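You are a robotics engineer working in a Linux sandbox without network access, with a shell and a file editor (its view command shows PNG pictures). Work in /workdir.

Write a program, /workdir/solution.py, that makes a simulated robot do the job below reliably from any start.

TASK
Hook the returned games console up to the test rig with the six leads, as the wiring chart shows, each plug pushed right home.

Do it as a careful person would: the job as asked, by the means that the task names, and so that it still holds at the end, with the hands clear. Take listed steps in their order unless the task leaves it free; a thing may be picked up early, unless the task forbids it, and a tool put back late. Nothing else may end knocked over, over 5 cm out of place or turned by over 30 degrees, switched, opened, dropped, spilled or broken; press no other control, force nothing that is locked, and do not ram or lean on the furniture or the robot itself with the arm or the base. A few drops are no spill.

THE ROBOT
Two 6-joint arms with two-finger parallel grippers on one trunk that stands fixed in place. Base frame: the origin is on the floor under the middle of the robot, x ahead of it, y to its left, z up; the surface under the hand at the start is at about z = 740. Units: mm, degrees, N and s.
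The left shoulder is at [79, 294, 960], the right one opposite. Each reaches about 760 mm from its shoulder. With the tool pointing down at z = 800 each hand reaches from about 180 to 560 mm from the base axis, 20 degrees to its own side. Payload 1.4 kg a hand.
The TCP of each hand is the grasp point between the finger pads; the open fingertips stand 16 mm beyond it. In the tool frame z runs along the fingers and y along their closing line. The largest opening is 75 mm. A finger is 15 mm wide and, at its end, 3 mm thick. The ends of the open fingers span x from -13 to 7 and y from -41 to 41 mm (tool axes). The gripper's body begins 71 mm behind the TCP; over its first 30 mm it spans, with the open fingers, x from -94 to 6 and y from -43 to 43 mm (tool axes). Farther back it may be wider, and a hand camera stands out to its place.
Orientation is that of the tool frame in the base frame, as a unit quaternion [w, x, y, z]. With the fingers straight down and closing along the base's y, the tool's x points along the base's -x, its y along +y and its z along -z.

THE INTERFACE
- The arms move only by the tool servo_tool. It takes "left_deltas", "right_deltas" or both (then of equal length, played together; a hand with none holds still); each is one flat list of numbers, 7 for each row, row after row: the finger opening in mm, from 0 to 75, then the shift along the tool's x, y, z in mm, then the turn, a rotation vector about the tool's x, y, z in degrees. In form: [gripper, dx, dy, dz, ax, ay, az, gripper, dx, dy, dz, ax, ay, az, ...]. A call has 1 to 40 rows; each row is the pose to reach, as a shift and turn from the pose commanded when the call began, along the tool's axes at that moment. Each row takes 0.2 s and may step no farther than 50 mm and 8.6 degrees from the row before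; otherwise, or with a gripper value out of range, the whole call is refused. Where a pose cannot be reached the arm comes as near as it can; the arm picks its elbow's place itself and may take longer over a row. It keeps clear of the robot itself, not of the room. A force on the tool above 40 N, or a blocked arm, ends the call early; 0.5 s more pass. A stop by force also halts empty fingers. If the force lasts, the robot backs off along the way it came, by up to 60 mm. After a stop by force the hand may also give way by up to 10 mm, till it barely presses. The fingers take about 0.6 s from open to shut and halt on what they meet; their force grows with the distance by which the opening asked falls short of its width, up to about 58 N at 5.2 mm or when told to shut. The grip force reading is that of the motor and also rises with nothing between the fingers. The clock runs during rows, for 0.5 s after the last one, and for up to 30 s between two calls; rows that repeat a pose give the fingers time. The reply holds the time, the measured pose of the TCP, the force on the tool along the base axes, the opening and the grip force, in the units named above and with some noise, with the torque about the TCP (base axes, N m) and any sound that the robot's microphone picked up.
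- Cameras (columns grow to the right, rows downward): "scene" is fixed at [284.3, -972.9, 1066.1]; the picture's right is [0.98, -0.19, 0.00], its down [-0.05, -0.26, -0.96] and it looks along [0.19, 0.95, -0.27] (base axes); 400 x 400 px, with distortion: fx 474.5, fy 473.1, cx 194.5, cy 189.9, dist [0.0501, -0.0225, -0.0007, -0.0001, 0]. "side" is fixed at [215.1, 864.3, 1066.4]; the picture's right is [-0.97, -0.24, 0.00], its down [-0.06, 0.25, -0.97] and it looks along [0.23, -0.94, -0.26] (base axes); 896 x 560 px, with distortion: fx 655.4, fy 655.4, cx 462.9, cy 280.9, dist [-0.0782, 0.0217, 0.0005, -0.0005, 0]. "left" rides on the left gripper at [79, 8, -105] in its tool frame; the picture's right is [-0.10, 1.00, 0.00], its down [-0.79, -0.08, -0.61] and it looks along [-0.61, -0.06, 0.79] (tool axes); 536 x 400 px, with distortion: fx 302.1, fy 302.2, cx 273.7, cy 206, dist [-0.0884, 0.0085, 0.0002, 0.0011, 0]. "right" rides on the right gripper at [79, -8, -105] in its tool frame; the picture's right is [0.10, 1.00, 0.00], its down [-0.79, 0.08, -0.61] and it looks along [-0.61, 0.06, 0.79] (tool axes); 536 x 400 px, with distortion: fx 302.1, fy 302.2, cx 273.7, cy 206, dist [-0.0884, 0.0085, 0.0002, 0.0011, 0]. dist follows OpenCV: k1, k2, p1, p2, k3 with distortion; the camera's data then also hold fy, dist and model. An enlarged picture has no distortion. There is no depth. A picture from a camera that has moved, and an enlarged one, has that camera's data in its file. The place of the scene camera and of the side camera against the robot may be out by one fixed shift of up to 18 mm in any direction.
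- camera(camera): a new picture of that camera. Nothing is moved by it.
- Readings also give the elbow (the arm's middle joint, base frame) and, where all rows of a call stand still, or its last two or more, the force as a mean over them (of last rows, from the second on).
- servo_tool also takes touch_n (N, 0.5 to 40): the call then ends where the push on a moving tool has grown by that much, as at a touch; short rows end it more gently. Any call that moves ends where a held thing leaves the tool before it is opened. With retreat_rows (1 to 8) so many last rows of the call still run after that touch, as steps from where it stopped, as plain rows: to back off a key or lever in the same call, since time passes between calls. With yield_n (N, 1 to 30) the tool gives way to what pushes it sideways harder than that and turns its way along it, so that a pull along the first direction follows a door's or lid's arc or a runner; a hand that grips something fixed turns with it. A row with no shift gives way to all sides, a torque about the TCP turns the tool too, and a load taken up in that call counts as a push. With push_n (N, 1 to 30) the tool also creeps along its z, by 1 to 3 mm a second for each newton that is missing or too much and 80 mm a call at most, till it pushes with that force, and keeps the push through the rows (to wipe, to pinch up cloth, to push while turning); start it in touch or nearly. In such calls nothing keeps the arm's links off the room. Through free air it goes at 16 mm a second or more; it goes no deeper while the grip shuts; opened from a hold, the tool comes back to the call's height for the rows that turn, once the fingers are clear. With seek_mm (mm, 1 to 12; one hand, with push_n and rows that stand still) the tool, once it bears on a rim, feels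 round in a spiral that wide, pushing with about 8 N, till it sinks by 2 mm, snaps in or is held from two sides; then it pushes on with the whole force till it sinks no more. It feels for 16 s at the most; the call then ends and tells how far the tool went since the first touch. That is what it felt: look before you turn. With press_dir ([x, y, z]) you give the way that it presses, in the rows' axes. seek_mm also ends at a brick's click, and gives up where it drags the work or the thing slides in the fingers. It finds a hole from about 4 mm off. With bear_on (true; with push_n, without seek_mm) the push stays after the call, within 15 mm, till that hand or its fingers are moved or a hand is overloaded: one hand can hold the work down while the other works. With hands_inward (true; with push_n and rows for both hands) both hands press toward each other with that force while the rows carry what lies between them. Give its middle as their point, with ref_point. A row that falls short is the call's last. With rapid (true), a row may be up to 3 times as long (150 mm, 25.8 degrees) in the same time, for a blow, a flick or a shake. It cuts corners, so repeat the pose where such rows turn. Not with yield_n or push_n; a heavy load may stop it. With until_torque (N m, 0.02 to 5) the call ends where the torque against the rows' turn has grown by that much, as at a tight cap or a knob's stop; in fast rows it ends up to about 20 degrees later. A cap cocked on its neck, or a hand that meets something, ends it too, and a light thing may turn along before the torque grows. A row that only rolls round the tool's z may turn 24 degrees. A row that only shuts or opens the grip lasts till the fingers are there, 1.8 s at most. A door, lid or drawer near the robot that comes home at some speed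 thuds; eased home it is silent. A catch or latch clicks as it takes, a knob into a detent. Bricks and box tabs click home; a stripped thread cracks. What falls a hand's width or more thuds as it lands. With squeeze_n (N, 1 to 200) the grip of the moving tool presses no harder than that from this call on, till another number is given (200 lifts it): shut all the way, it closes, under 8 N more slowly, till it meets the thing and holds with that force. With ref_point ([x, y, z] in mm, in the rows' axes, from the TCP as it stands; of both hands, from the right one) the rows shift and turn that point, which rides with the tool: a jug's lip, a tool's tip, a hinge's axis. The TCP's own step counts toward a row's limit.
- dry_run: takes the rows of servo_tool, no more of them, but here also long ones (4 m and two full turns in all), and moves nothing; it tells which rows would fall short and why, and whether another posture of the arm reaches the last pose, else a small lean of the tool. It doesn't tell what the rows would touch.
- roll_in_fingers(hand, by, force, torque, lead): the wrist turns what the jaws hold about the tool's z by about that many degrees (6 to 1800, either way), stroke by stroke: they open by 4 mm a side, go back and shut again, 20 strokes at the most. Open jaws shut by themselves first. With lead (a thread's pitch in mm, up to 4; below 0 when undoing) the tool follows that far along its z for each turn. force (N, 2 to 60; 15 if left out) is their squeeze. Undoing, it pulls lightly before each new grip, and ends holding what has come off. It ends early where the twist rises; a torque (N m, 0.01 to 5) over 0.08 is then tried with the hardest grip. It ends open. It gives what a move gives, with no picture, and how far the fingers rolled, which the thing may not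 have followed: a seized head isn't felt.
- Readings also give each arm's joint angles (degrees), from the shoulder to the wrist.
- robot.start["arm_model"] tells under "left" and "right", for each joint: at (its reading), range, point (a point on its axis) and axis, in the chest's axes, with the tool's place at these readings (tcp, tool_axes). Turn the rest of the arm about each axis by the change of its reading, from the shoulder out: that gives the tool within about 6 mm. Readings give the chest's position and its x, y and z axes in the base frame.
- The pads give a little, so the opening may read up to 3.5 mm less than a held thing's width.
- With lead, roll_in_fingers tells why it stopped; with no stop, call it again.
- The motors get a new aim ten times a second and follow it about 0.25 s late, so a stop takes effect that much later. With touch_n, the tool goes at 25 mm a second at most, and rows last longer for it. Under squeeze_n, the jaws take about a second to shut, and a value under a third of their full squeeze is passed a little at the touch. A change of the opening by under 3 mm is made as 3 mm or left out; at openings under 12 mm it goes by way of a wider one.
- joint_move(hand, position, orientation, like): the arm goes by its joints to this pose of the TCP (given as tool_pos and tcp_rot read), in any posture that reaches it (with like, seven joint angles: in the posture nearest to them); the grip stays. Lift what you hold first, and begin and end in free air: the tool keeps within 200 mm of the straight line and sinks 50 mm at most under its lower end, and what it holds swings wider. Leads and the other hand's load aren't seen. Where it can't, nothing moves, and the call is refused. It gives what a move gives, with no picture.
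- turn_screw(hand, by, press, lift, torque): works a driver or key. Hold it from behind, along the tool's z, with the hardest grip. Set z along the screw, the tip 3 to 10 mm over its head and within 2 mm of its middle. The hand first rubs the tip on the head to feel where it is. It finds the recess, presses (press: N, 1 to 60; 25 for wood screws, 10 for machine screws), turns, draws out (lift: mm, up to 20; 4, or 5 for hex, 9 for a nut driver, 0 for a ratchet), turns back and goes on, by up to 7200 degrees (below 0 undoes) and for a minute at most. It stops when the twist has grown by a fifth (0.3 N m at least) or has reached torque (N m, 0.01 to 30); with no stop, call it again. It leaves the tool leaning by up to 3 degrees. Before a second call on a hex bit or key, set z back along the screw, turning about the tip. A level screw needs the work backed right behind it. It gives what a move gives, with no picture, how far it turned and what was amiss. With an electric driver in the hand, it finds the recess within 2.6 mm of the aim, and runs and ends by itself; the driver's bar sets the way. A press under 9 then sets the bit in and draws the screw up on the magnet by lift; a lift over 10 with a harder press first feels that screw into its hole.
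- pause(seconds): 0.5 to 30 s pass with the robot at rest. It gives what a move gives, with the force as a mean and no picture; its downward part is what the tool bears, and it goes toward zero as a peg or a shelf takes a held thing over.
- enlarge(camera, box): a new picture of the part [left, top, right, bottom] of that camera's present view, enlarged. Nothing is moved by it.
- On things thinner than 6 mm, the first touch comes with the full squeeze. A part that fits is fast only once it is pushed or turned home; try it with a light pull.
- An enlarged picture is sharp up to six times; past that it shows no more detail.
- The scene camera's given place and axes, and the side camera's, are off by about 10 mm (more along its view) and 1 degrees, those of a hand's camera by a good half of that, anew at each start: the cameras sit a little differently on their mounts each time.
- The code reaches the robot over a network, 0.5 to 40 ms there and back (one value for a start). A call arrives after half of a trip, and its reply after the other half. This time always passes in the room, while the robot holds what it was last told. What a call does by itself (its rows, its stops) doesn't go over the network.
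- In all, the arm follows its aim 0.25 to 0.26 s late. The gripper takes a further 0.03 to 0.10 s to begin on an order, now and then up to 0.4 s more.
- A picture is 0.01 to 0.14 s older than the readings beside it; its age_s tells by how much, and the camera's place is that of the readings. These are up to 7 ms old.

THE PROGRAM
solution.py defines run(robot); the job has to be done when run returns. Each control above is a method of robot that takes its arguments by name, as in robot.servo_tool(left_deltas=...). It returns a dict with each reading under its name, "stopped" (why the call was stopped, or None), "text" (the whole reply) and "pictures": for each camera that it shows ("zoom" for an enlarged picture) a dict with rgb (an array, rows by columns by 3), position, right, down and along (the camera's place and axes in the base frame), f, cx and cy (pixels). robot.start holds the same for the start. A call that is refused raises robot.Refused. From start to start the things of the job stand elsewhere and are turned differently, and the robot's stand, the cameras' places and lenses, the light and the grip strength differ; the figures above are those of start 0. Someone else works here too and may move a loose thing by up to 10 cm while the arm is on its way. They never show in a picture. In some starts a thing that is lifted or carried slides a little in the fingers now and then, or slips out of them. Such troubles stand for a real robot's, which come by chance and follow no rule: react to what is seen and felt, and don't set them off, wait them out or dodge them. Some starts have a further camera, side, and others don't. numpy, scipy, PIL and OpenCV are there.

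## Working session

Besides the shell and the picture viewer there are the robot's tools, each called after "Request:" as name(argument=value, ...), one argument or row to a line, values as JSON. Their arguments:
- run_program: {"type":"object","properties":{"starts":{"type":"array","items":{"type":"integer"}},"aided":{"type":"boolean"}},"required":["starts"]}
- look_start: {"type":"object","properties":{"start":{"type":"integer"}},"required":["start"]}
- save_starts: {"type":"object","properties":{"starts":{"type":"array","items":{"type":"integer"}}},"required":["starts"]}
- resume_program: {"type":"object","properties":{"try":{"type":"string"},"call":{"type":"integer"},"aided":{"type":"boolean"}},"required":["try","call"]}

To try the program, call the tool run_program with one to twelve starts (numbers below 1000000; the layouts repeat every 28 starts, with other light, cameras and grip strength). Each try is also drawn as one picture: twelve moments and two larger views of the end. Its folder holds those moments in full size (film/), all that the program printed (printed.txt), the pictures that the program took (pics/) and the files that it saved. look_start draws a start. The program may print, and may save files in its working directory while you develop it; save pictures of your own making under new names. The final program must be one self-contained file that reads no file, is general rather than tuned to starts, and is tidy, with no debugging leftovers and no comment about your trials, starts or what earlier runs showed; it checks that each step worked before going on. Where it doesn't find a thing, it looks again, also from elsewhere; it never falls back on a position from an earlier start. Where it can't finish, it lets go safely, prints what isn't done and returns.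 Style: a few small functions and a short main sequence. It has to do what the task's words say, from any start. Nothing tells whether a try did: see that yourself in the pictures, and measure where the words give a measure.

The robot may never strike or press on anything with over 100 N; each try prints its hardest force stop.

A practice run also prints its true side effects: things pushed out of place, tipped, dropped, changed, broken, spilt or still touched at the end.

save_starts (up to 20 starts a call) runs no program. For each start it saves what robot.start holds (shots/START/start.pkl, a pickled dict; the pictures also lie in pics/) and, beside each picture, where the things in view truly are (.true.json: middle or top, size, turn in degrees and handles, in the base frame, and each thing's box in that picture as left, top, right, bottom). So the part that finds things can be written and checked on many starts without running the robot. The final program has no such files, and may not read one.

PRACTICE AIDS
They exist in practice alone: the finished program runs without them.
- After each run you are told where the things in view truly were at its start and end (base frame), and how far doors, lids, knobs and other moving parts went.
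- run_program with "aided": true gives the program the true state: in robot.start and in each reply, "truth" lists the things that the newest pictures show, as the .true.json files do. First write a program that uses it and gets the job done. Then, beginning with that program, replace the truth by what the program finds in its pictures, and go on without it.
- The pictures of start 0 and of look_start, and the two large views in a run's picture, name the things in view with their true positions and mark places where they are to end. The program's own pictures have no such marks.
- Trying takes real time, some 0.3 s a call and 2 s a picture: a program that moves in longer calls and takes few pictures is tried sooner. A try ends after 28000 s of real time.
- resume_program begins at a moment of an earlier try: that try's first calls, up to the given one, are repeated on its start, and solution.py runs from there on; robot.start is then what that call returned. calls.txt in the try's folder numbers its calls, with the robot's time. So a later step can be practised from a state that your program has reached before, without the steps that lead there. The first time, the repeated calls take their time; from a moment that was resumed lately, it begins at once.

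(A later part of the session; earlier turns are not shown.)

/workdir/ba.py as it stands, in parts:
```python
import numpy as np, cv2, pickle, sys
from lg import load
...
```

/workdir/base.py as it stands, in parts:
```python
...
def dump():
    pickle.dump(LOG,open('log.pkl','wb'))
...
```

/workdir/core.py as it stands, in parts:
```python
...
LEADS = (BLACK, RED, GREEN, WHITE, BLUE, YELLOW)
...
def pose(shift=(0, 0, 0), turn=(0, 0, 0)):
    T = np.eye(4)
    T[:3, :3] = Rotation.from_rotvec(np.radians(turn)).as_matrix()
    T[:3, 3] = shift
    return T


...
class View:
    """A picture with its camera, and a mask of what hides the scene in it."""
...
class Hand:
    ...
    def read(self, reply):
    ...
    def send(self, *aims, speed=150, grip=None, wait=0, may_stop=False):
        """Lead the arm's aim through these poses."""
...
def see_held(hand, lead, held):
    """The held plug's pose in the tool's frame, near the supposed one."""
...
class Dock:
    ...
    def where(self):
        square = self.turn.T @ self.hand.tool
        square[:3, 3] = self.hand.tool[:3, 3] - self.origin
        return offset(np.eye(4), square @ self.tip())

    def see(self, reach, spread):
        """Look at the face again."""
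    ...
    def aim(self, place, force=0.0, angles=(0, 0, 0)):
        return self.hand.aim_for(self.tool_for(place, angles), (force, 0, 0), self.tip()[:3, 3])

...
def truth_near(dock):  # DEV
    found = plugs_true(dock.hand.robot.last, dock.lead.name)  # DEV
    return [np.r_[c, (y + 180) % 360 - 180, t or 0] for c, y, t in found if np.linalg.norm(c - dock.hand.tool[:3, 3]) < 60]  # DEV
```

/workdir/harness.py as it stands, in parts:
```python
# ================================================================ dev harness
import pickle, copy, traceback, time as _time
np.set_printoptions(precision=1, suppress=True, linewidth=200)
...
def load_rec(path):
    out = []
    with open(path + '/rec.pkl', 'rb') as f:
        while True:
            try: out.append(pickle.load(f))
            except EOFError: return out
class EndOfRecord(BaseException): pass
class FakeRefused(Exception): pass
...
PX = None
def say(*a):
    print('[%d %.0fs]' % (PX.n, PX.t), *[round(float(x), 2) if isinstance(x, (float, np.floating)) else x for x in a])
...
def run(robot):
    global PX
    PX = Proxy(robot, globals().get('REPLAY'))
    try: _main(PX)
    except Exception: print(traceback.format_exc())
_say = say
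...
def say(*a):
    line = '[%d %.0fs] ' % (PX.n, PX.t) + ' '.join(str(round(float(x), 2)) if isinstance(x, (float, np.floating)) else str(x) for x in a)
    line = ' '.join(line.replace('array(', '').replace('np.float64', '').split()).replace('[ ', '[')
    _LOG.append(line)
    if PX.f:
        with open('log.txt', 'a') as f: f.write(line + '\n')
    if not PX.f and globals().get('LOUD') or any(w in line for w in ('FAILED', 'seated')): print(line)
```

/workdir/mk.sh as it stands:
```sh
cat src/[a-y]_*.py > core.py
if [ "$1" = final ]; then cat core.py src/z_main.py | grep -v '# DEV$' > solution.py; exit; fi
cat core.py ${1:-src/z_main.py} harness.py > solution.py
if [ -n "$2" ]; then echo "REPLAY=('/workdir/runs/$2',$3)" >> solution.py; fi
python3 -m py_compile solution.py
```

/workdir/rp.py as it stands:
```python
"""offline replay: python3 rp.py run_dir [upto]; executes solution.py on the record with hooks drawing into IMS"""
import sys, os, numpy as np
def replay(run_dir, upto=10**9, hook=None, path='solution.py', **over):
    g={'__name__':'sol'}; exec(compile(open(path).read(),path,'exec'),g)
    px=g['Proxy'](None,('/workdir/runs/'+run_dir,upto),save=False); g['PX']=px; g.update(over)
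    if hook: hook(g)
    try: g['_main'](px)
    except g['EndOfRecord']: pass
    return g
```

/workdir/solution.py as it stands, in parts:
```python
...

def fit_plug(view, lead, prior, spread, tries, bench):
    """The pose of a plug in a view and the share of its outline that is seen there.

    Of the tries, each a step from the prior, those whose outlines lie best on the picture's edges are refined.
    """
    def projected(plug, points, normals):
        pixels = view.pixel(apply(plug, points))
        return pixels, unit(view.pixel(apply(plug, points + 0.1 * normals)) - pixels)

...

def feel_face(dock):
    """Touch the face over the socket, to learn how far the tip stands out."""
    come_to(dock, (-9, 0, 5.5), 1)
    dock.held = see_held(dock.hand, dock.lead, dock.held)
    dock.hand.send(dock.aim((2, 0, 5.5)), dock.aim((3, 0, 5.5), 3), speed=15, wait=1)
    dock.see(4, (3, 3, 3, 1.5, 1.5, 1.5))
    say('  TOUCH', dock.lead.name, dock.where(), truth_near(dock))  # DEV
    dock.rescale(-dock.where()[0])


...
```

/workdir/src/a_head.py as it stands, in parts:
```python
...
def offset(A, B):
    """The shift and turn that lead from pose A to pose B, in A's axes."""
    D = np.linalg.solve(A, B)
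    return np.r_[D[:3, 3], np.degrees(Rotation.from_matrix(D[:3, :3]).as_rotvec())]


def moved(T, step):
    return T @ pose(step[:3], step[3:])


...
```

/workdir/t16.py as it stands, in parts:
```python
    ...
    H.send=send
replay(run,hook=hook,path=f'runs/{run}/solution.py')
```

```bash
cd /workdir; grep -E '==|FAILED|TOUCH|PECK|PUSH|STOP' runs/022_start0/log.txt | sed -E 's/ [0-9]+s\]/]/; s/\[\[/T[/; s/\]\)\]/]/; s/, +/ /g; s/\.([] ])/\1/g' | cut -c1-110 | head -120
```

```text
[60] == red VIDEO
[83] TOUCH red [0.5 0.5 6.3 0.1 1 -0.3] T[503 25 781 1 88]
[96] PECK (0 0) [2.7 -0.5 0.1 -0.1 -0 -0.4] T[505 24 774 1 90]
[98] PUSH 16 0 0 [4.7 -0.3 0.4 0.2 0.7 -0.1] False T[507 24 775 1 88]
[100] PUSH 22 0 0 [5.5 -0.4 1.5 0 -0.2 1.8] False T[515 26 775 2 88]
[101] STOP stopped in row 10 (left hand): the arm was blocked; the commanded pose is now the measured one []
[102] PUSH 28 0 0 [5.4 -0.4 1.7 -1.4 0.8 1.7] False T[515 26 776 2 87]
[103] STOP stopped in row 9 (left hand): the arm was blocked; the commanded pose is now the measured one []
[104] PUSH 34 0 0 [5.7 -0.4 1.4 -2 1.4 -0.5] False T[515 27 776 0 86]
[105] STOP stopped in row 9 (left hand): the force on the tool passed its limit at 40 N (the readings are from
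[106] PUSH 34 3 0 [5.5 -0.1 1 -1.7 4 -0.2] False T[515 27 777 0 84]
[107] STOP stopped in row 10 (left hand): the arm was blocked; the commanded pose is now the measured one []
[108] PUSH 34 -3 0 [5.1 -0.2 1 -1.7 -1.3 -0.8] False T[514 28 774 -1 89]
[109] STOP stopped in row 10 (left hand): the arm was blocked; the commanded pose is now the measured one []
[110] PUSH 34 0 3 [5.3 -0.3 1.2 -1.5 0.7 1.5] False T[514 27 775 2 87]
[111] STOP stopped in row 9 (left hand): the arm was blocked; the commanded pose is now the measured one []
[112] PUSH 34 0 -3 [5.6 -0.6 1.5 -1.8 1.9 -2.6] False T[514 28 776 -2 86]
[127] PECK (0 0) [3.1 -0.2 -0.1 0.1 -0.3 -0.8] T[512 28 774 -1 90]
[129] PUSH 16 0 0 [3.3 -0.1 -0.2 0.5 0.7 -0.9] False T[512 28 774 -1 89]
[131] PUSH 22 0 0 [3.4 -0.4 0.1 0.6 0.7 -1 ] False T[512 28 774 -1 89]
[132] STOP stopped in row 10 (left hand): the arm was blocked; the commanded pose is now the measured one []
[133] PUSH 28 0 0 [-5.1 3.8 0.5 0.7 3.1 -1 ] False T[504 33 777 -1 87]
[156] PECK (0 -1) [3.1 -0.4 0.2 -0 -0.4 -0.5] T[512 28 774 0 90]
[158] PUSH 16 0 0 [3.4 -0.3 0.3 0.2 0.7 -0.7] False T[512 28 775 -1 89]
[160] PUSH 22 0 0 [3.4 -0.3 0.4 0.1 0.7 -0.7] False T[512 28 775 -1 89]
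[161] STOP stopped in row 10 (left hand): the arm was blocked; the commanded pose is now the measured one []
[162] PUSH 28 0 0 [-4.5 3.3 0.7 -0.1 2.7 -0.6] False T[505 33 776 0 87]
[182] PECK (0 1) [3.2 -0.4 1.4 -0.4 -0.1 -0.6] T[512 28 775 0 88]
[184] PUSH 16 0 0 [3.5 -0.5 1.2 -0.2 0.9 -0.8] False T[512 28 775 -1 87]
[186] PUSH 22 0 0 [3.5 -0.6 1.2 -0.2 0.9 -0.8] False T[512 28 775 -1 87]
[187] STOP stopped in row 10 (left hand): the arm was blocked; the commanded pose is now the measured one []
[188] PUSH 28 0 0 [-4.2 2.9 1 -0 3 -0.5] False T[504 32 776 0 85]
[199] PECK (1 0) [1.1 0.9 -0.3 -0.2 0.2 -0.3] T[510 29 774 0 87]
[205] FAILED red the socket isn't to be seen
[224] == blue USB 2
[249] TOUCH blue [2.8 1 6.1 0.3 0.3 0.2] T[510 -111 782 -1 88]
[256] PECK (0 0) [0.1 -0.8 -0.6 0.2 0.2 0.1] T[510 -112 773 -2 88]
[266] PECK (0 0) [0.4 -0.5 -0.9 0.1 0.3 0.1] T[510 -112 773 -2 88]
[275] PECK (0 -1) [4 1.2 -0.4 0.4 -0.3 0.3] T[514 -110 774 -1 91]
[277] PUSH 16 0 0 [8.5 1.2 -0 0.2 0 -0.1] True T[520 -111 774 -1 90]
[292] == blue STICK
[313] TOUCH blue [4.9 -0.6 7.5 -0.5 -0.4 -0.2] T[509 -357 784 -1 88]
[321] PECK (0 0) [2.7 1.4 1.2 -0.1 -0.1 -0.3] T[512 -355 775 -1 87]
[323] PUSH 16 0 0 [2.9 1.1 1 0 1 -0.7] False T[512 -354 775 -2 86]
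[324] STOP stopped in row 7 (right hand): the arm was blocked; the commanded pose is now the measured one []
[325] PUSH 22 0 0 [3.9 1.2 1 0.2 0.9 -0.7] False T[514 -354 775 -2 87]
[326] STOP stopped in row 10 (right hand): the arm was blocked; the commanded pose is now the measured one []
[327] PUSH 28 0 0 [4.8 0.9 1.3 0.3 0.5 -1.2] False T[514 -354 775 -2 87]
[328] STOP stopped in row 9 (right hand): the arm was blocked; the commanded pose is now the measured one []
[329] PUSH 34 0 0 [5.8 1.4 1.6 0.3 -0.5 -1.2] False T[515 -354 775 -2 87]
[330] STOP stopped in row 9 (right hand): the force on the tool passed its limit at 40 N (the readings are fro
[331] PUSH 34 3 0 [5.8 1 0.9 1 2.7 -1.8] False T[515 -354 776 -3 85]
[332] STOP stopped in row 10 (right hand): the arm was blocked; the commanded pose is now the measured one []
[333] PUSH 34 -3 0 [8.5 1.5 1.3 -0.2 -3 -0.7] True T[518 -354 774 -2 90]
[350] == yellow NET IN
[372] TOUCH yellow [4.3 -0.4 7.3 0.2 -0.4 -0.1] []
[385] PECK (0 0) [0.8 -0.2 -0.7 0.3 0.3 -0.6] []
[395] PECK (0 0) [0.3 -1.2 0.1 0.4 0 -0.8] []
[406] PECK (0 -1) [1.3 0 -1.1 0.4 0.1 -0.5] []
[424] PECK (0 1) [0.3 -0.9 0.5 0.2 0.2 -0.6] []
[436] PECK (1 0) [3.6 1.7 1.4 0.3 -0.8 -0.4] []
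[438] PUSH 16 0 0 [4.9 1.6 1.3 0.6 0.4 -0.6] False []
[440] PUSH 22 0 0 [4.9 1.5 1.3 0.6 0.4 -0.7] False []
[441] STOP stopped in row 9 (right hand): the arm was blocked; the commanded pose is now the measured one []
[442] PUSH 28 0 0 [5.1 1.6 1.5 0.7 0.4 -1 ] False []
[443] STOP stopped in row 9 (right hand): the arm was blocked; the commanded pose is now the measured one []
[444] PUSH 34 0 0 [5.8 1.3 1.3 0.7 0 -1.2] False []
[445] STOP stopped in row 9 (right hand): the arm was blocked; the commanded pose is now the measured one []
[446] PUSH 34 3 0 [6.5 1.3 1.1 1.1 1.9 -1.2] False []
[447] STOP stopped in row 10 (right hand): the arm was blocked; the commanded pose is now the measured one []
[448] PUSH 34 -3 0 [7.2 1.3 2 0.2 -1.5 -1.7] False []
[449] STOP stopped in row 9 (right hand): the arm was blocked; the commanded pose is now the measured one []
[450] PUSH 34 0 3 [7.1 1.5 1.7 0.5 -0.5 -0.8] False []
[451] STOP stopped in row 9 (right hand): the arm was blocked; the commanded pose is now the measured one []
[452] PUSH 34 0 -3 [7.5 1.4 1.8 0.7 -1 -2.7] False []
[473] PECK (-1 0) [1.1 -1 0.8 0.4 0.5 -0.8] []
[484] PECK (0 -2) [1 -0.3 -1.1 0.2 0 -0.2] []
[499] PECK (0 2) [1 -0.5 2.2 0.3 0.3 -0.7] []
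[499] FAILED yellow the plug doesn't go in
[518] == green AUDIO
[541] TOUCH green [-0.6 1.1 4 0.2 1.3 -0.5] T[511 -18 778 0 89]
[551] PECK (0 0) [9 -0.4 -0.2 0.1 -0.8 0.1] T[519 -19 773 0 92]
[553] PUSH 16 0 0 [13.8 -0.3 -0.3 0.6 -0.2 -0.2] True T[524 -19 774 0 91]
[568] == green AUDIO IN
[589] TOUCH green [2.4 0.7 5.5 -0.1 0.5 0.1] T[509 188 781 0 88]
[599] PECK (0 0) [8.5 -0.4 0.8 -0.2 -1.4 -0.2] T[518 187 774 0 90]
[601] PUSH 16 0 0 [13.9 -0.2 0.6 0 -0.2 -0.3] True T[523 187 774 0 89]
[617] == white USB 1
[640] TOUCH white [3.5 0.5 5.2 0.3 0.3 0.2] T[511 -66 781 -1 87]
[650] PECK (0 0) [0.9 0.5 0.2 0.4 0.4 0.3] T[512 -66 775 -1 89]
[659] PECK (0 0) [2.3 0.9 0.3 0.3 0.1 0.1] T[513 -65 774 -1 89]
[661] PUSH 16 0 0 [7.2 0.6 0.3 0.2 0.2 -0.2] False T[518 -65 774 -1 89]
[663] PUSH 22 0 0 [8.6 1.2 0.1 -0.1 0.2 -0 ] True T[520 -65 774 -1 89]
[678] == white DRIVE
[699] TOUCH white [9.5 -1.1 8.4 -0.1 -0.9 -0.5] T[509 -257 786 -1 87]
[702] FAILED white the socket isn't to be seen
[720] == black DC OUT
[744] TOUCH black [5.2 0.9 5.3 0.2 0.2 0.2] T[509 368 781 1 89]
[752] PECK (0 0) [4.8 -0.2 -0 0.1 -0.4 -0 ] T[514 367 773 1 91]
[754] PUSH 16 0 0 [8.9 -0.5 -0.4 0.1 0.2 -0.1] True T[519 367 774 1 91]
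[769] == black DC IN
[791] TOUCH black [4.6 -1.3 7.6 -0.3 -0 -0.2] T[511 72 784 0 89]
[799] PECK (0 0) [3.8 -0.7 0.8 -0.1 0 -0.3] T[514 73 775 0 88]
[801] PUSH 16 0 0 [5.6 -0.6 0.8 0.3 0.9 -0.7] False T[516 73 775 0 88]
[803] PUSH 22 0 0 [9.8 -0.7 0.3 0.1 0.1 -0.4] True T[520 73 774 0 89]
[819] == red VIDEO
[843] TOUCH red [0.9 -0.4 5.9 -0 0.5 -0.4] T[510 27 781 0 88]
[854] FAILED red the socket isn't to be seen
[873] == yellow NET IN
[894] TOUCH yellow [0.3 -0.3 4.3 0.1 0.8 -0.3] []
[903] PECK (0 0) [7.4 -0 0.6 0.2 -0.9 -0.1] []
[905] PUSH 16 0 0 [10.9 0 0.9 -0 0.2 -0.3] False []
[907] PUSH 22 0 0 [13.5 0.1 0.6 0 -0 -0.1] True []
[922] == yellow NET
[938] FAILED yellow the socket isn't to be seen
[957] == white DRIVE
[973] FAILED white the socket isn't to be seen
```

```bash
cd /workdir; cat > lg.sh <<'E'
# lg.sh run start pattern
grep -E "$3" runs/$(printf %03d $1)_start$2/log.txt | sed -E 's/ [0-9]+s\]/]/; s/\[\[/T[/; s/\]\)\]/]/; s/, +/ /g; s/\.([] ])/\1/g; s/stopped in //; s/; the commanded.*//; s/ False//' | cut -c1-${4:-110}
E
sh lg.sh 22 0 '==|held|hold|width' | head -70; cat mont.py
```

```text
[60] == red VIDEO
[60] hold [(12 0 25 5)]
[63] hold [(12 0 25 6)]
[65] hold [(12 0 25 8)]
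[69] width -0.3
[72] held [1 -0.3 0.9 -3.9 -0.1 -0.1] 0.9 w -0.8
[81] held [0.1 0 -0 -0.3 0.1 -0 ] 0.88 w -1.1
[224] == blue USB 2
[224] hold [(0 0 25 36)]
[227] hold [(0 0 25 38)]
[229] hold [(0 0 25 38)]
[235] width -0.8
[238] held [1.1 1.4 -0.9 0.9 -1.4 1.8] 0.71 w -1.0
[247] held [0.6 0.2 -0.2 1 -0.5 0 ] 0.67 w -1.0
[292] == blue STICK
[292] hold [(0 0 25 42)]
[295] hold [(0 0 25 38)]
[297] hold [(0 0 25 40)]
[301] width -0.8
[304] held [4.9 1.6 -1.6 2.6 -1.5 1.7] 0.81 w -0.8
[311] held [1.5 0.2 -0.7 -0.4 -1.1 0.1] 0.86 w -0.8
[350] == yellow NET IN
[350] hold [(0 0 25 144)]
[353] hold [(0 0 25 133)]
[355] hold [(0 0 25 135)]
[360] width -0.7
[363] held [3.8 0.7 -0.6 -0.1 -0.9 0.4] 0.74 w -1.0
[370] held [2 1.1 -0.6 2.7 -1.8 1.7] 0.85 w -1.0
[518] == green AUDIO
[518] hold [(0 0 25 103)]
[521] hold [(0 0 25 100)]
[523] hold [(0 0 25 101)]
[529] width -0.8
[532] held [-1.4 0.1 0.2 0.5 0.5 0 ] 0.92 w -0.8
[539] held [-0.4 0 0.2 0.2 -0.1 0.1] 0.85 w -1.1
[568] == green AUDIO IN
[568] hold [(0 -12 25 137)]
[571] hold [(0 0 25 126)]
[573] hold [(0 0 25 128)]
[577] width -0.8
[580] held [1.6 0.2 -0.8 0.6 -0.8 0.6] 0.92 w -0.8
[587] held [1.2 -0.1 -0.5 0 -1 -0.1] 0.91 w -1.1
[617] == white USB 1
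[617] hold [(0 0 25 138)]
[620] hold [(0 0 25 141)]
[622] hold [(0 0 25 140)]
[626] width -1.0
[629] held [1.6 1.4 -1.1 1.1 -1.1 1.7] 0.67 w -0.8
[638] held [0.8 0.1 -0.4 0.3 -0.8 -0.1] 0.63 w -1.0
[678] == white DRIVE
[678] hold [(-12 12 25 153)]
[681] hold [(-6 12 25 164)]
[683] hold [(-6 12 25 166)]
[687] width -0.8
[690] held [10.7 1.8 1.3 2.2 -5.2 1.5] 0.78 w -1.0
[697] held [0.9 0.1 -1 -0.8 -1.4 -0.5] 0.92 w -1.0
[720] == black DC OUT
[720] hold [(0 0 25 218)]
[723] hold [(0 0 25 214)]
[725] hold [(0 0 25 216)]
[729] width -1.0
[732] held [2.7 0.3 -1.4 0 -1.7 0.5] 0.98 w -1.0
[742] held [1.5 -0.3 -0.7 0.5 -0.4 -0.6] 0.9 w -1.0
[769] == black DC IN
[769] hold [(0 0 25 176)]
[772] hold [(0 0 25 171)]
[774] hold [(0 0 25 172)]
[778] width -1.0
[781] held [1.8 0.2 -0.7 0.6 -1.6 0.4] 0.94 w -1.0
[789] held [1.2 -0 -0.5 -0.1 -0.8 -0.1] 0.94 w -1.0
import sys, numpy as np
from PIL import Image, ImageDraw
def mont(files, out, cols=3, scale=1.0, labels=None):
    ims=[f if isinstance(f,Image.Image) else (Image.fromarray(f) if isinstance(f,np.ndarray) else Image.open(f).convert('RGB')) for f in files]
    ims=[i.resize((int(i.width*scale),int(i.height*scale)),Image.LANCZOS) for i in ims]
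    w=max(i.width for i in ims);h=max(i.height for i in ims)
    rows=(len(ims)+cols-1)//cols
    M=Image.new('RGB',(w*cols,h*rows))
    for k,i in enumerate(ims):
        M.paste(i,((k%cols)*w,(k//cols)*h))
        l=labels[k] if labels else (files[k][-24:] if isinstance(files[k],str) else str(k))
        ImageDraw.Draw(M).text(((k%cols)*w+3,(k//cols)*h+3),l,fill=(255,0,255))
    M.save(out)
if __name__=='__main__':
    mont(sys.argv[4:],sys.argv[1],int(sys.argv[2]),float(sys.argv[3]))
```

```bash
cd /workdir; python3 vw.py 3 0.9 22.0:81,247,311,370,697,742 && echo ok
```

```text
[205 312s] FAILED red the socket isn't to be seen
[499 781s] FAILED yellow the plug doesn't go in
[702 1061s] FAILED white the socket isn't to be seen
ok
```

View /workdir/tmp/a.png

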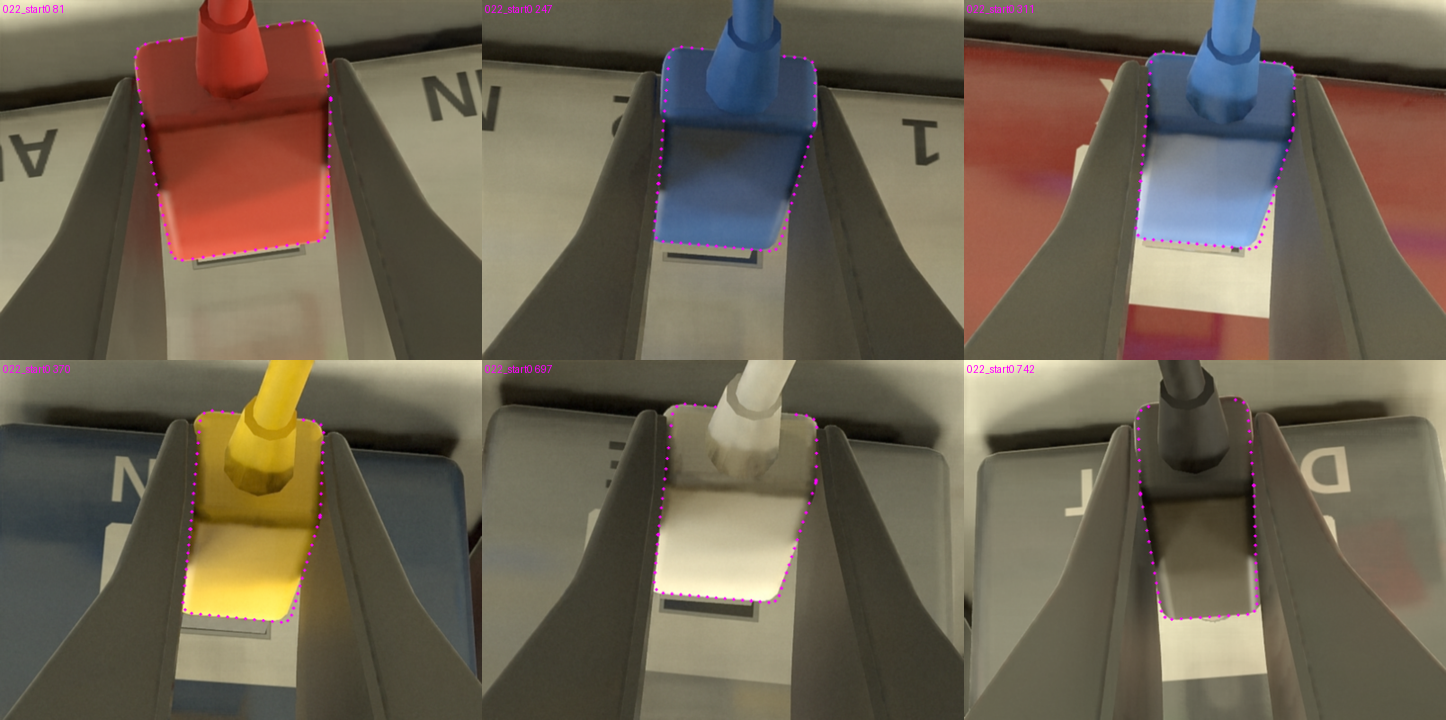

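```bash
cd /workdir; cat > t17.py <<'E'
exec(open('harness.py').read().split('class EndOfRecord')[0].replace('import pickle','import numpy as np, cv2, pickle'))
rec=load_rec('runs/022_start0')
for n in (129,):
    r=rec[n][3]; t=r['truth']; t=t['things'] if isinstance(t,dict) else t
    print(r.keys())
    for x in t:
        if 'red' in x['name'] or 'onsole' in x['name']: print(x)
print(rec[101][3]['text']); print(rec[105][3]['text'][:400])
E
python3 t17.py; sh lg.sh 22 0 'face|at \[' | awk -F'[][]' '$2>=84 && $2<=135'
```

```text
dict_keys(['stopped', 'text', 'taken', 'truth', 'pictures'])
{'name': 'red lead', 'centre': [421.0, 160.0, 751.0], 'corners': [[458.0, 327.0, 746.0], [435.0, 46.0, 765.0], [488.0, 28.0, 775.0], [458.0, 327.0, 746.0]], 'top_z': 775.0}
{'name': 'red plug', 'centre': [471.0, 347.0, 746.0], 'size': [21.0, 12.0, 53.0], 'yaw': -32.0, 'tilt': 90, 'foot_top_z': [740.0, 752.0]}
{'name': 'red plug', 'centre': [512.0, 28.0, 774.0], 'size': [21.0, 12.0, 53.0], 'yaw': -91.0, 'tilt': 89, 'foot_top_z': [768.0, 781.0]}
time: 117.4
left_tool_pos: [502.3, 22.3, 794.4]
left_tcp_rot: [0.208, -0.021, 0.978, 0.022]
left_wrist_force: [-3.8, 2.5, -3.2]
left_wrist_torque: [-0.06, 0.18, -0.04]
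left_width: 19.9
left_gripper_force: 58.0
left_joint angles: [34.5, 56.0, 0.0, 64.7, 40.9, 105.8, 34.4]
left_elbow: [257.0, 165.0, 1107.9]
right_tool_pos: [332.2, -479.8, 900.7]
right_tcp_rot: [0.006, 0.003, 1.0, -0.005]
right_wrist_force: [0.1, -0.3, -0.1]
right_wrist_torque: [0.02, 0.0, 0.01]
right_width: 75.0
right_gripper_force: 0.0
right_joint angles: [-29.7, 21.4, 0.0, 97.2, 60.6, 90.1, -29.3]
right_elbow: [161.0, -356.8, 1206.0]
left joints allow a turn about the tool's z of: [150.0, -80.0]
chest position: [0.1, 0.1, 960.0]
chest axes: [[1.0, 0.0001, -0.0001], [-0.0001, 1.0, 0.0], [0.0001, 0.0, 1.0]]
stops so far: 1
stopped in row 10 (left hand): the arm was blocked; the commanded pose is now the measured one
time: 122.6
left_tool_pos: [503.0, 23.9, 795.9]
left_tcp_rot: [0.181, -0.003, 0.983, 0.017]
left_wrist_force: [-5.2, 1.9, -2.9]
left_wrist_torque: [0.06, 0.15, -0.06]
left_width: 19.9
left_gripper_force: 57.9
left_joint angles: [33.6, 58.2, 0.0, 59.5, 45.7, 103.0, 32.1]
left_elbow: [264.1, 165.0, 1099.0]
right_tool_pos: [332.1, -479.8, 900.7]
right_tcp_rot: [0.006, 0.003, 1.0, -0.005]
right_wrist_
[89] face [-1.7 -1.3 -0.6 -0.1 0.3 -0.1] 18 0
[89] at [-3.3 1.6 1.6 0.1 -0.6 0.3] T[499 25 775 2 90]
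[91] face [0.3 0.2 -0.3 -0 -0 -0.1] 19 0
[91] at [-6.3 -0 0.9 -0.1 -0.4 0 ] T[496 24 775 1 90]
[94] face [0.1 -0.1 0.2 0 0 -0 ] 19 0
[94] at [-6.4 0 -0.3 -0.3 0.5 -0.1] T[496 24 774 1 89]
[96] face [3.3 2.2 1.6 0.1 -0.5 0.5] 18 0
[98] face [-0.8 -0.2 -0.7 0 0.1 -0.3] 17 0
[100] face [6.4 2.3 0.2 -0 0 -1.5] 17 0
[102] face [-1.4 -0.1 -0.5 0.1 0.3 -0.1] 17 0
[104] face [-0 0.2 0.4 0.1 0.1 -0 ] 18 0
[106] face [-0.2 -0.4 -0.5 -0 -0.1 -0 ] 18 0
[108] face [-0.2 -0.2 0.8 -0.1 -0 0.1] 18 0
[110] face [0.5 0.8 -0.1 -0.2 0.4 0 ] 17 0
[112] face [-0.3 -0.3 -0.3 0.3 -0.3 -0.1] 19 0
[118] face [-0.6 -1 -1.4 -0.2 0.1 -0.1] 19 0
[118] at [-18.3 6.1 4 2.1 2.3 -0.5] T[491 34 779 0 86]
[123] face [-0.2 0 0.7 -0.1 -0.1 -0 ] 19 0
[123] at [-6.4 -0.3 -0.8 0.2 0.2 0.1] T[502 27 773 0 88]
[125] face [0.1 -0.2 -0 -0 0 -0 ] 19 0
[125] at [-5.8 0.5 -0 -0.3 0.3 0 ] T[503 28 774 0 88]
[127] face [3.4 2.1 1.6 0.1 -0.5 0.5] 18 0
[129] face [-0.7 -0.5 -0.2 -0 0.1 -0.1] 18 0
[131] face [0.1 -0.2 0.2 -0 -0 0 ] 18 0
[133] face [-1.3 0.3 -0.9 0.1 0.3 -0.2] 19 0
```

```bash
cd /workdir; cat > e15.py <<'E'
_push_home = push_home
def push_home(dock):
    if not PX.live: return _push_home(dock)
    hand = dock.hand; snaps = hand.snaps; F = 22
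    def go(force, ang, rows):
        place = (min(dock.where()[0] + 2, dock.lead.tip), *dock.where()[1:3])
        a0, a1 = hand.aim, dock.aim(place, force, ang)
        hand.send(*[moved(a0, offset(a0, a1) * s) for s in np.linspace(0, 1, rows + 1)[1:]], speed=240, may_stop=True)
        dock.see(12, (8, 5, 3, 1.5, 1.5, 3))
        h = see_held(hand, dock.lead, dock.held)
        say('  GO', force, ang, dock.where(), hand.snaps > snaps, hand.force, truth_near(dock))
        if hand.snaps > snaps: raise SystemExit
    go(16, (0, 0, 0), 3); go(F, (0, 0, 0), 3)
    for ang in [(-2,0,0),(-4,0,0),(-6,0,0),(0,0,0),(2,0,0),(4,0,0),(6,0,0),(0,0,0),(0,-2,0),(0,-4,0),(0,2,0),(0,0,2),(0,0,-2)]: go(F, ang, 3)
    go(30, (0,0,0), 3); go(36, (0,0,0), 3); go(42, (0,0,0), 3)
    raise SystemExit
E
cat e15.py src/z_main.py > tmp/x.py; sed -i 's/    except Exception: print(traceback.format_exc())/    except SystemExit: pass\n    except Exception: print(traceback.format_exc())/' harness.py; sh mk.sh tmp/x.py 022_start0 127; sed -n 126,129p runs/022_start0/calls.txt | cut -c1-100
```

```text
126 160.6 s servo_tool
127 160.6 s camera
128 163.6 s servo_tool
129 163.6 s camera
```

Request:
resume_program(
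  try="runs/022_start0",
  call=127,
  aided=true,
)

```text
start 0: the program ran to its end; ended at 181 s after 9 calls; force stops 1, the hardest at 40 N; side effects: rig red lead b is still touched; picture: runs/023_start0/film.png
truly, at the start (base frame, mm): black lead middle [297.0, 97.0, 742.0]; black plug middle [279.0, 305.0, 746.0], turned 5.0 degrees; black plug middle [314.0, -110.0, 746.0], turned -175.0 degrees; red lead middle [497.0, 212.0, 742.0]; red plug middle [499.0, 419.0, 746.0], turned -1.0 degrees; red plug middle [495.0, 4.0, 746.0], turned 179.0 degrees; green lead middle [389.0, 202.0, 743.0]; green plug middle [384.0, 370.0, 746.0], turned 1.0 degrees; green plug middle [393.0, 34.0, 746.0], turned -179.0 degrees; white lead middle [349.0, -189.0, 742.0]; white plug middle [354.0, -26.0, 745.0], turned 1.0 degrees; white plug middle [327.0, -351.0, 745.0], turned 169.0 degrees; blue lead middle [467.0, -307.0, 742.0]; blue plug middle [451.0, -99.0, 745.0], turned 4.0 degrees; blue plug middle [483.0, -515.0, 745.0], turned -176.0 degrees; yellow lead middle [384.0, -291.0, 742.0]
truly, at the end (base frame, mm): black lead middle [297.0, 97.0, 742.0]; black plug middle [279.0, 305.0, 746.0], turned 5.0 degrees; black plug middle [314.0, -110.0, 746.0], turned -175.0 degrees; red lead middle [425.0, 160.0, 750.0]; red plug middle [471.0, 347.0, 746.0], turned -32.0 degrees; red plug middle [518.0, 27.0, 774.0], turned -91.0 degrees; green lead middle [389.0, 202.0, 743.0]; green plug middle [384.0, 370.0, 746.0], turned 2.0 degrees; green plug middle [393.0, 34.0, 746.0], turned -179.0 degrees; white lead middle [349.0, -189.0, 742.0]; white plug middle [354.0, -26.0, 745.0], turned 1.0 degrees; white plug middle [327.0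, -351.0, 745.0], turned 169.0 degrees; blue lead middle [467.0, -307.0, 742.0]; blue plug middle [451.0, -99.0, 745.0], turned 4.0 degrees; blue plug middle [483.0, -515.0, 745.0], turned -176.0 degrees; yellow lead middle [384.0, -291.0, 742.0]
```

```bash
cd /workdir; sh lg.sh 23 0 'GO|held|STOP|HEARD|face' | tail -14
```

```text
[125] face [0.1 -0.2 -0 -0 0 -0 ] 19 0
[127] face [3.4 2.1 1.6 0.1 -0.5 0.5] 18 0
[129] face [2.4 1.3 0.7 0.1 -0.4 0.2] 18 0
[130] held [-0.5 0.3 -0 2 -0.1 0.1] 0.84 w -1.1
[130] GO 16 (0 0 0) [3.5 -0.5 0.1 0.1 0 -0.9] [-26.6 6.6 0 ] T[512 28 774 -1 89]
[131] STOP row 3 (left hand): the arm was blocked
[132] face [-5 -2.2 -2 -0.1 0.8 -0.5] 18 0
[133] held [-0.8 0.3 -0.1 2 0.5 0.1] 0.83 w -1.1
[133] GO 22 (0 0 0) [1.1 0.9 0.4 -0 1.2 -0.7] [-3.6 0.9 -1.5] T[510 29 775 -1 88]
[134] HEARD snap
[134] STOP row 6 (left hand): the arm was blocked
[135] face [-0 -0 0.5 0 0 0.1] 17 0
[136] held [-0.1 0.3 -0.3 2.5 -0.8 0.3] 0.87 w -1.1
[136] GO 22 (-2 0 0) [9.4 -0.9 0.2 -3 -1 -0.6] True [-2 0.5 -3.1] T[518 27 774 -1 90]
```

```bash
cd /workdir; cat > ds2.py <<'E'
"""dump the in-hand views made before each touch, with the depth that the touch gave"""
from rp import *
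import sys,pickle,cv2
from multiprocessing import Pool
def one(run):
    cv2.setNumThreads(1); out=[]; st={}
    def hook(g):
        of=g['feel_face']; ofit=g['fit_plug']; osh=g['see_held']; oph=g['pick_up']; opl=g['plug_in']; oen=g['enter']
        def pick_up(h,l,p): st['picked']=oph(h,l,p); return st['picked']
        def fit(v,*a,**k): st['v']=v; return ofit(v,*a,**k)
        def see_held(hand,lead,held):
            r=osh(hand,lead,held)
            if 'dock' in st:
                d=st['dock']; v=dict(st['v'].__dict__); v['rgb']=v['rgb'].astype(np.float16)
                st['rec']=dict(run=run,n=g['PX'].n,lead=lead.name,side=hand.side,view=v,opening=hand.opening,bench=hand.bench,picked=st['picked'],turn=d.turn.copy(),origin=d.origin.copy(),tool=hand.tool.copy(),truth=g['truth_near'](d),fit=r,socket=d.socket.label,later=[])
            return r
        def feel(dock):
            st['dock']=dock
            try: of(dock)
            finally: st.pop('dock')
            st['rec']['rescaled']=dock.held.copy(); out.append(st['rec']); st['d']=dock
        def state(kind):
            d=st['d']; st['rec']['later'].append((kind,d.turn.copy(),d.origin.copy(),d.hand.tool.copy()))
        def enter(dock,y,z):
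            r=oen(dock,y,z)
            if r: state('in')
            return r
        def plug_in(*a): opl(*a); state('home')
        g.update(pick_up=pick_up,fit_plug=fit,see_held=see_held,feel_face=feel,enter=enter,plug_in=plug_in)
    try: replay(run,hook=hook,path=f'runs/{run}/solution.py')
    except Exception as e: print(run,'ended',repr(e)[:60])
    pickle.dump(out,open(f'tmp/held_{run}.pkl','wb')); return len(out)
if __name__=='__main__': print(Pool(2).map(one,sys.argv[1:]))
E
time python3 ds2.py 022_start0 022_start8 022_start9 022_start2 | grep -v FAILED
```

```text
022_start8 ended FakeRefused('it found no way there; nothing moved')
[624 830s] seated 4
[12, 9, 7, 4]
real	1m49.774s
user	3m25.986s
sys	0m0.862s
```

```bash
cd /workdir; sh mk.sh; cat > t18.py <<'E'
from core import *
import core,glob,pickle,sys
from multiprocessing import Pool
np.set_printoptions(precision=1,suppress=True,linewidth=200,sign=' ')
L={l.name:l for l in LEADS}
def load(pat='*'):
    D=[]
    for f in sorted(glob.glob(f'tmp/held_{pat}.pkl')):
        for d in pickle.load(open(f,'rb')):
            v=View.__new__(View); v.__dict__.update(d['view']); v.rgb=v.rgb.astype(np.float32); d['v']=v; D.append(d)
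    return D
def where(held,lead,turn,origin,tool):
    sq=turn.T@tool; sq[:3,3]=tool[:3,3]-origin
    return offset(np.eye(4),sq@held@pose((lead.tip,0,0)))
def report(d,held):
    lead=L[d['lead']]; w=where(held,lead,d['turn'],d['origin'],d['tool'])
    pe=w[4]-(90-d['truth'][0][4]) if d['truth'] else np.nan
    home=[where(held,lead,*s[1:]) for s in d['later'] if s[0]=='home']
    return np.r_[pe,(home[0]-(lead.tip,0,0,0,0,0)) if home else np.full(6,np.nan)]
if __name__=='__main__':
    D=load()
    for d in D:
        print(d['run'][-6:],d['n'],d['lead'],d['side'][0],'picked: pitch err %.1f'%report(d,d['picked'])[0],'tool y,x',d['picked'][:2,3][::-1],'resc',report(d,d['rescaled']),'d',offset(d['picked'],d['rescaled']))
E
python3 t18.py
```

```text
start0 81 red l picked: pitch err -1.0 tool y,x [  0.  -21.3] resc [ -1.  nan  nan  nan  nan  nan  nan] d [ 0.6 -0.2  1.1 -4.2 -0.  -0.2]
start0 247 blue r picked: pitch err 0.3 tool y,x [  0.  -19.9] resc [-1.6 -2.   2.  -0.2  0.4  0.4  0.1] d [-1.1  1.3  0.1  1.9 -1.9  1.9]
start0 311 blue r picked: pitch err 0.3 tool y,x [ -0.  -20.6] resc [-2.3 -0.8  1.6  0.3 -0.  -2.9 -0.9] d [ 1.4  1.3 -0.2  2.2 -2.6  1.8]
start0 370 yellow r picked: pitch err nan tool y,x [  0.  -18.7] resc [ nan  nan  nan  nan  nan  nan  nan] d [ 1.4  1.4  0.6  2.6 -2.7  2.2]
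start0 539 green l picked: pitch err 0.5 tool y,x [ -0. -15.] resc [ 0.9 -2.5 -2.1 -0.5  0.6  0.3 -0.5] d [-1.1  0.1  0.1  0.7  0.4  0.2]
start0 587 green l picked: pitch err 0.7 tool y,x [  0. -16.] resc [-1.1 -1.7 -1.1 -0.1 -0.1  0.3 -0.4] d [ 0.4  0.2 -0.2  0.6 -1.8  0.5]
start0 638 white r picked: pitch err -0.7 tool y,x [  0.  -19.5] resc [-2.7 -2.5  2.4 -0.7 -0.1  0.6  0.2] d [-1.1  1.2  0.2  1.4 -2.   1.7]
start0 697 white r picked: pitch err 3.3 tool y,x [ -0.  -17.6] resc [-3.3  nan  nan  nan  nan  nan  nan] d [ 1.7  1.1  3.8  1.4 -6.6  1. ]
start0 742 black l picked: pitch err 1.7 tool y,x [  0.  -20.5] resc [-0.5 -3.   0.6 -0.8  0.2  0.5  0.1] d [-1.   0.1  0.3  0.6 -2.1 -0. ]
start0 789 black l picked: pitch err 0.5 tool y,x [  0.  -21.2] resc [-1.9 -1.8 -2.1 -0.5 -0.1  0.5 -0.7] d [-1.6  0.2  0.8  0.5 -2.5  0.3]
start0 841 red l picked: pitch err -0.3 tool y,x [ -0.  -23.4] resc [-1.4  nan  nan  nan  nan  nan  nan] d [ 0.   0.4 -0.1  0.2 -1.1  0.8]
start0 892 yellow r picked: pitch err nan tool y,x [  0.  -18.6] resc [ nan -2.3 -1.1  0.2 -0.1  0.5 -0.1] d [ 0.3  0.2 -0.3  0.8 -0.9  0.6]
start2 80 blue r picked: pitch err 0.5 tool y,x [  0.  -20.6] resc [-1.3 -3.4  1.8 -0.1  0.2  0.8 -0.1] d [ 1.8  0.8  0.1  2.9 -1.8  1.1]
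start2 134 blue r picked: pitch err 1.0 tool y,x [ -0.  -19.3] resc [-1.1 -1.9 -0.5 -0.7 -0.7  1.1 -0.3] d [ 2.1  0.2 -0.   0.5 -2.1  0.1]
start2 188 red l picked: pitch err -0.6 tool y,x [  0.  -23.2] resc [-1.1 -2.6 -1.2 -0.2  0.2  0.6 -0.1] d [-0.3 -0.3  0.9 -0.8 -0.4 -0.4]
start2 239 red l picked: pitch err 0.3 tool y,x [  0.  -20.1] resc [ 0.1  0.4  0.1  0.2 -0.3 -0.5 -0.2] d [ 0.4 -0.2  0.3 -0.7 -0.2 -0.2]
start8 79 blue r picked: pitch err 0.5 tool y,x [  0.  -18.8] resc [-2.  -2.   2.  -0.2  0.2 -0.6 -1.5] d [ 2.5  0.5  0.6  1.  -2.4  0.4]
start8 134 blue r picked: pitch err 0.5 tool y,x [ -0.  -21.2] resc [-1.2 -2.   0.4 -0.7 -0.5  0.5 -0.2] d [-0.5  0.5 -1.1  0.3 -1.6  0.7]
start8 178 red l picked: pitch err 0.3 tool y,x [  0.  -22.6] resc [ 0.3 -1.6 -2.5 -0.4 -0.   0.  -0.6] d [-0.6 -0.   0.1 -1.9  0.  -0.1]
start8 230 red l picked: pitch err 0.3 tool y,x [  0.  -22.4] resc [-0.2 -1.4 -0.3 -0.6 -0.2  0.3 -0.3] d [ 0.   0.2 -0.4 -1.6 -0.6  0.3]
start8 276 green l picked: pitch err 0.6 tool y,x [  0.  -17.3] resc [ 0.5 -2.8 -2.8 -0.6  0.4 -0.1 -0.2] d [-1.5 -0.2 -0.1 -1.6 -0.1 -1. ]
start8 325 green l picked: pitch err 0.8 tool y,x [  0.  -16.8] resc [-1.1 -1.8 -1.4 -0.4 -0.2  0.4 -0.6] d [ 0.8 -0.2 -0.6 -1.3 -1.9 -0.7]
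start8 380 yellow r picked: pitch err nan tool y,x [  0.  -19.5] resc [ nan  nan  nan  nan  nan  nan  nan] d [-1.6  0.4 -0.9 -0.3 -3.3  0.5]
start8 431 black l picked: pitch err 1.4 tool y,x [  0.  -20.5] resc [-1.  -2.8  1.5 -0.4  0.4  0.5  0.2] d [-1.7  0.1  0.4 -0.1 -2.4 -0.1]
start8 483 black l picked: pitch err -0.6 tool y,x [  0.  -20.8] resc [ 0.3 -2.2 -2.  -1.1 -0.3  0.3 -0.5] d [-3.6 -0.1  0.3 -1.4  0.8 -0.6]
start9 98 blue r picked: pitch err 0.6 tool y,x [ -0.  -20.4] resc [-2.1 -3.   0.9 -0.7 -0.1 -0.  -0.1] d [ 3.   0.2 -0.7  0.3 -2.7 -0.1]
start9 144 blue r picked: pitch err 0.4 tool y,x [  0.  -19.9] resc [-1.4  0.3  0.  -0.  -0.2 -0.4 -0.5] d [ 2.3  0.1 -1.1  0.3 -1.7 -0.2]
start9 200 black l picked: pitch err 1.7 tool y,x [  0.  -20.3] resc [-0.9 -2.1  2.1 -0.5  0.5  0.5  0.7] d [-2.4 -0.3  0.6  0.1 -2.6 -0.7]
start9 257 black l picked: pitch err 2.6 tool y,x [  0.  -16.8] resc [-1.9  nan  nan  nan  nan  nan  nan] d [-7.  -0.4  4.   0.1 -4.5 -0.8]
start9 336 yellow r picked: pitch err nan tool y,x [  0.  -19.1] resc [ nan  nan  nan  nan  nan  nan  nan] d [ 0.8  0.1  0.6  0.5 -2.8 -0.1]
start9 484 yellow r picked: pitch err nan tool y,x [  0.  -19.3] resc [ nan  nan  nan  nan  nan  nan  nan] d [-1.5  0.1  0.1  0.4 -1.8 -0.2]
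start9 572 white r picked: pitch err 0.8 tool y,x [  0. -21.] resc [-1.1 -2.3  1.1 -0.1  1.2 -2.1  5. ] d [ 3.   0.1 -1.3  0.6 -1.9 -0.2]
```

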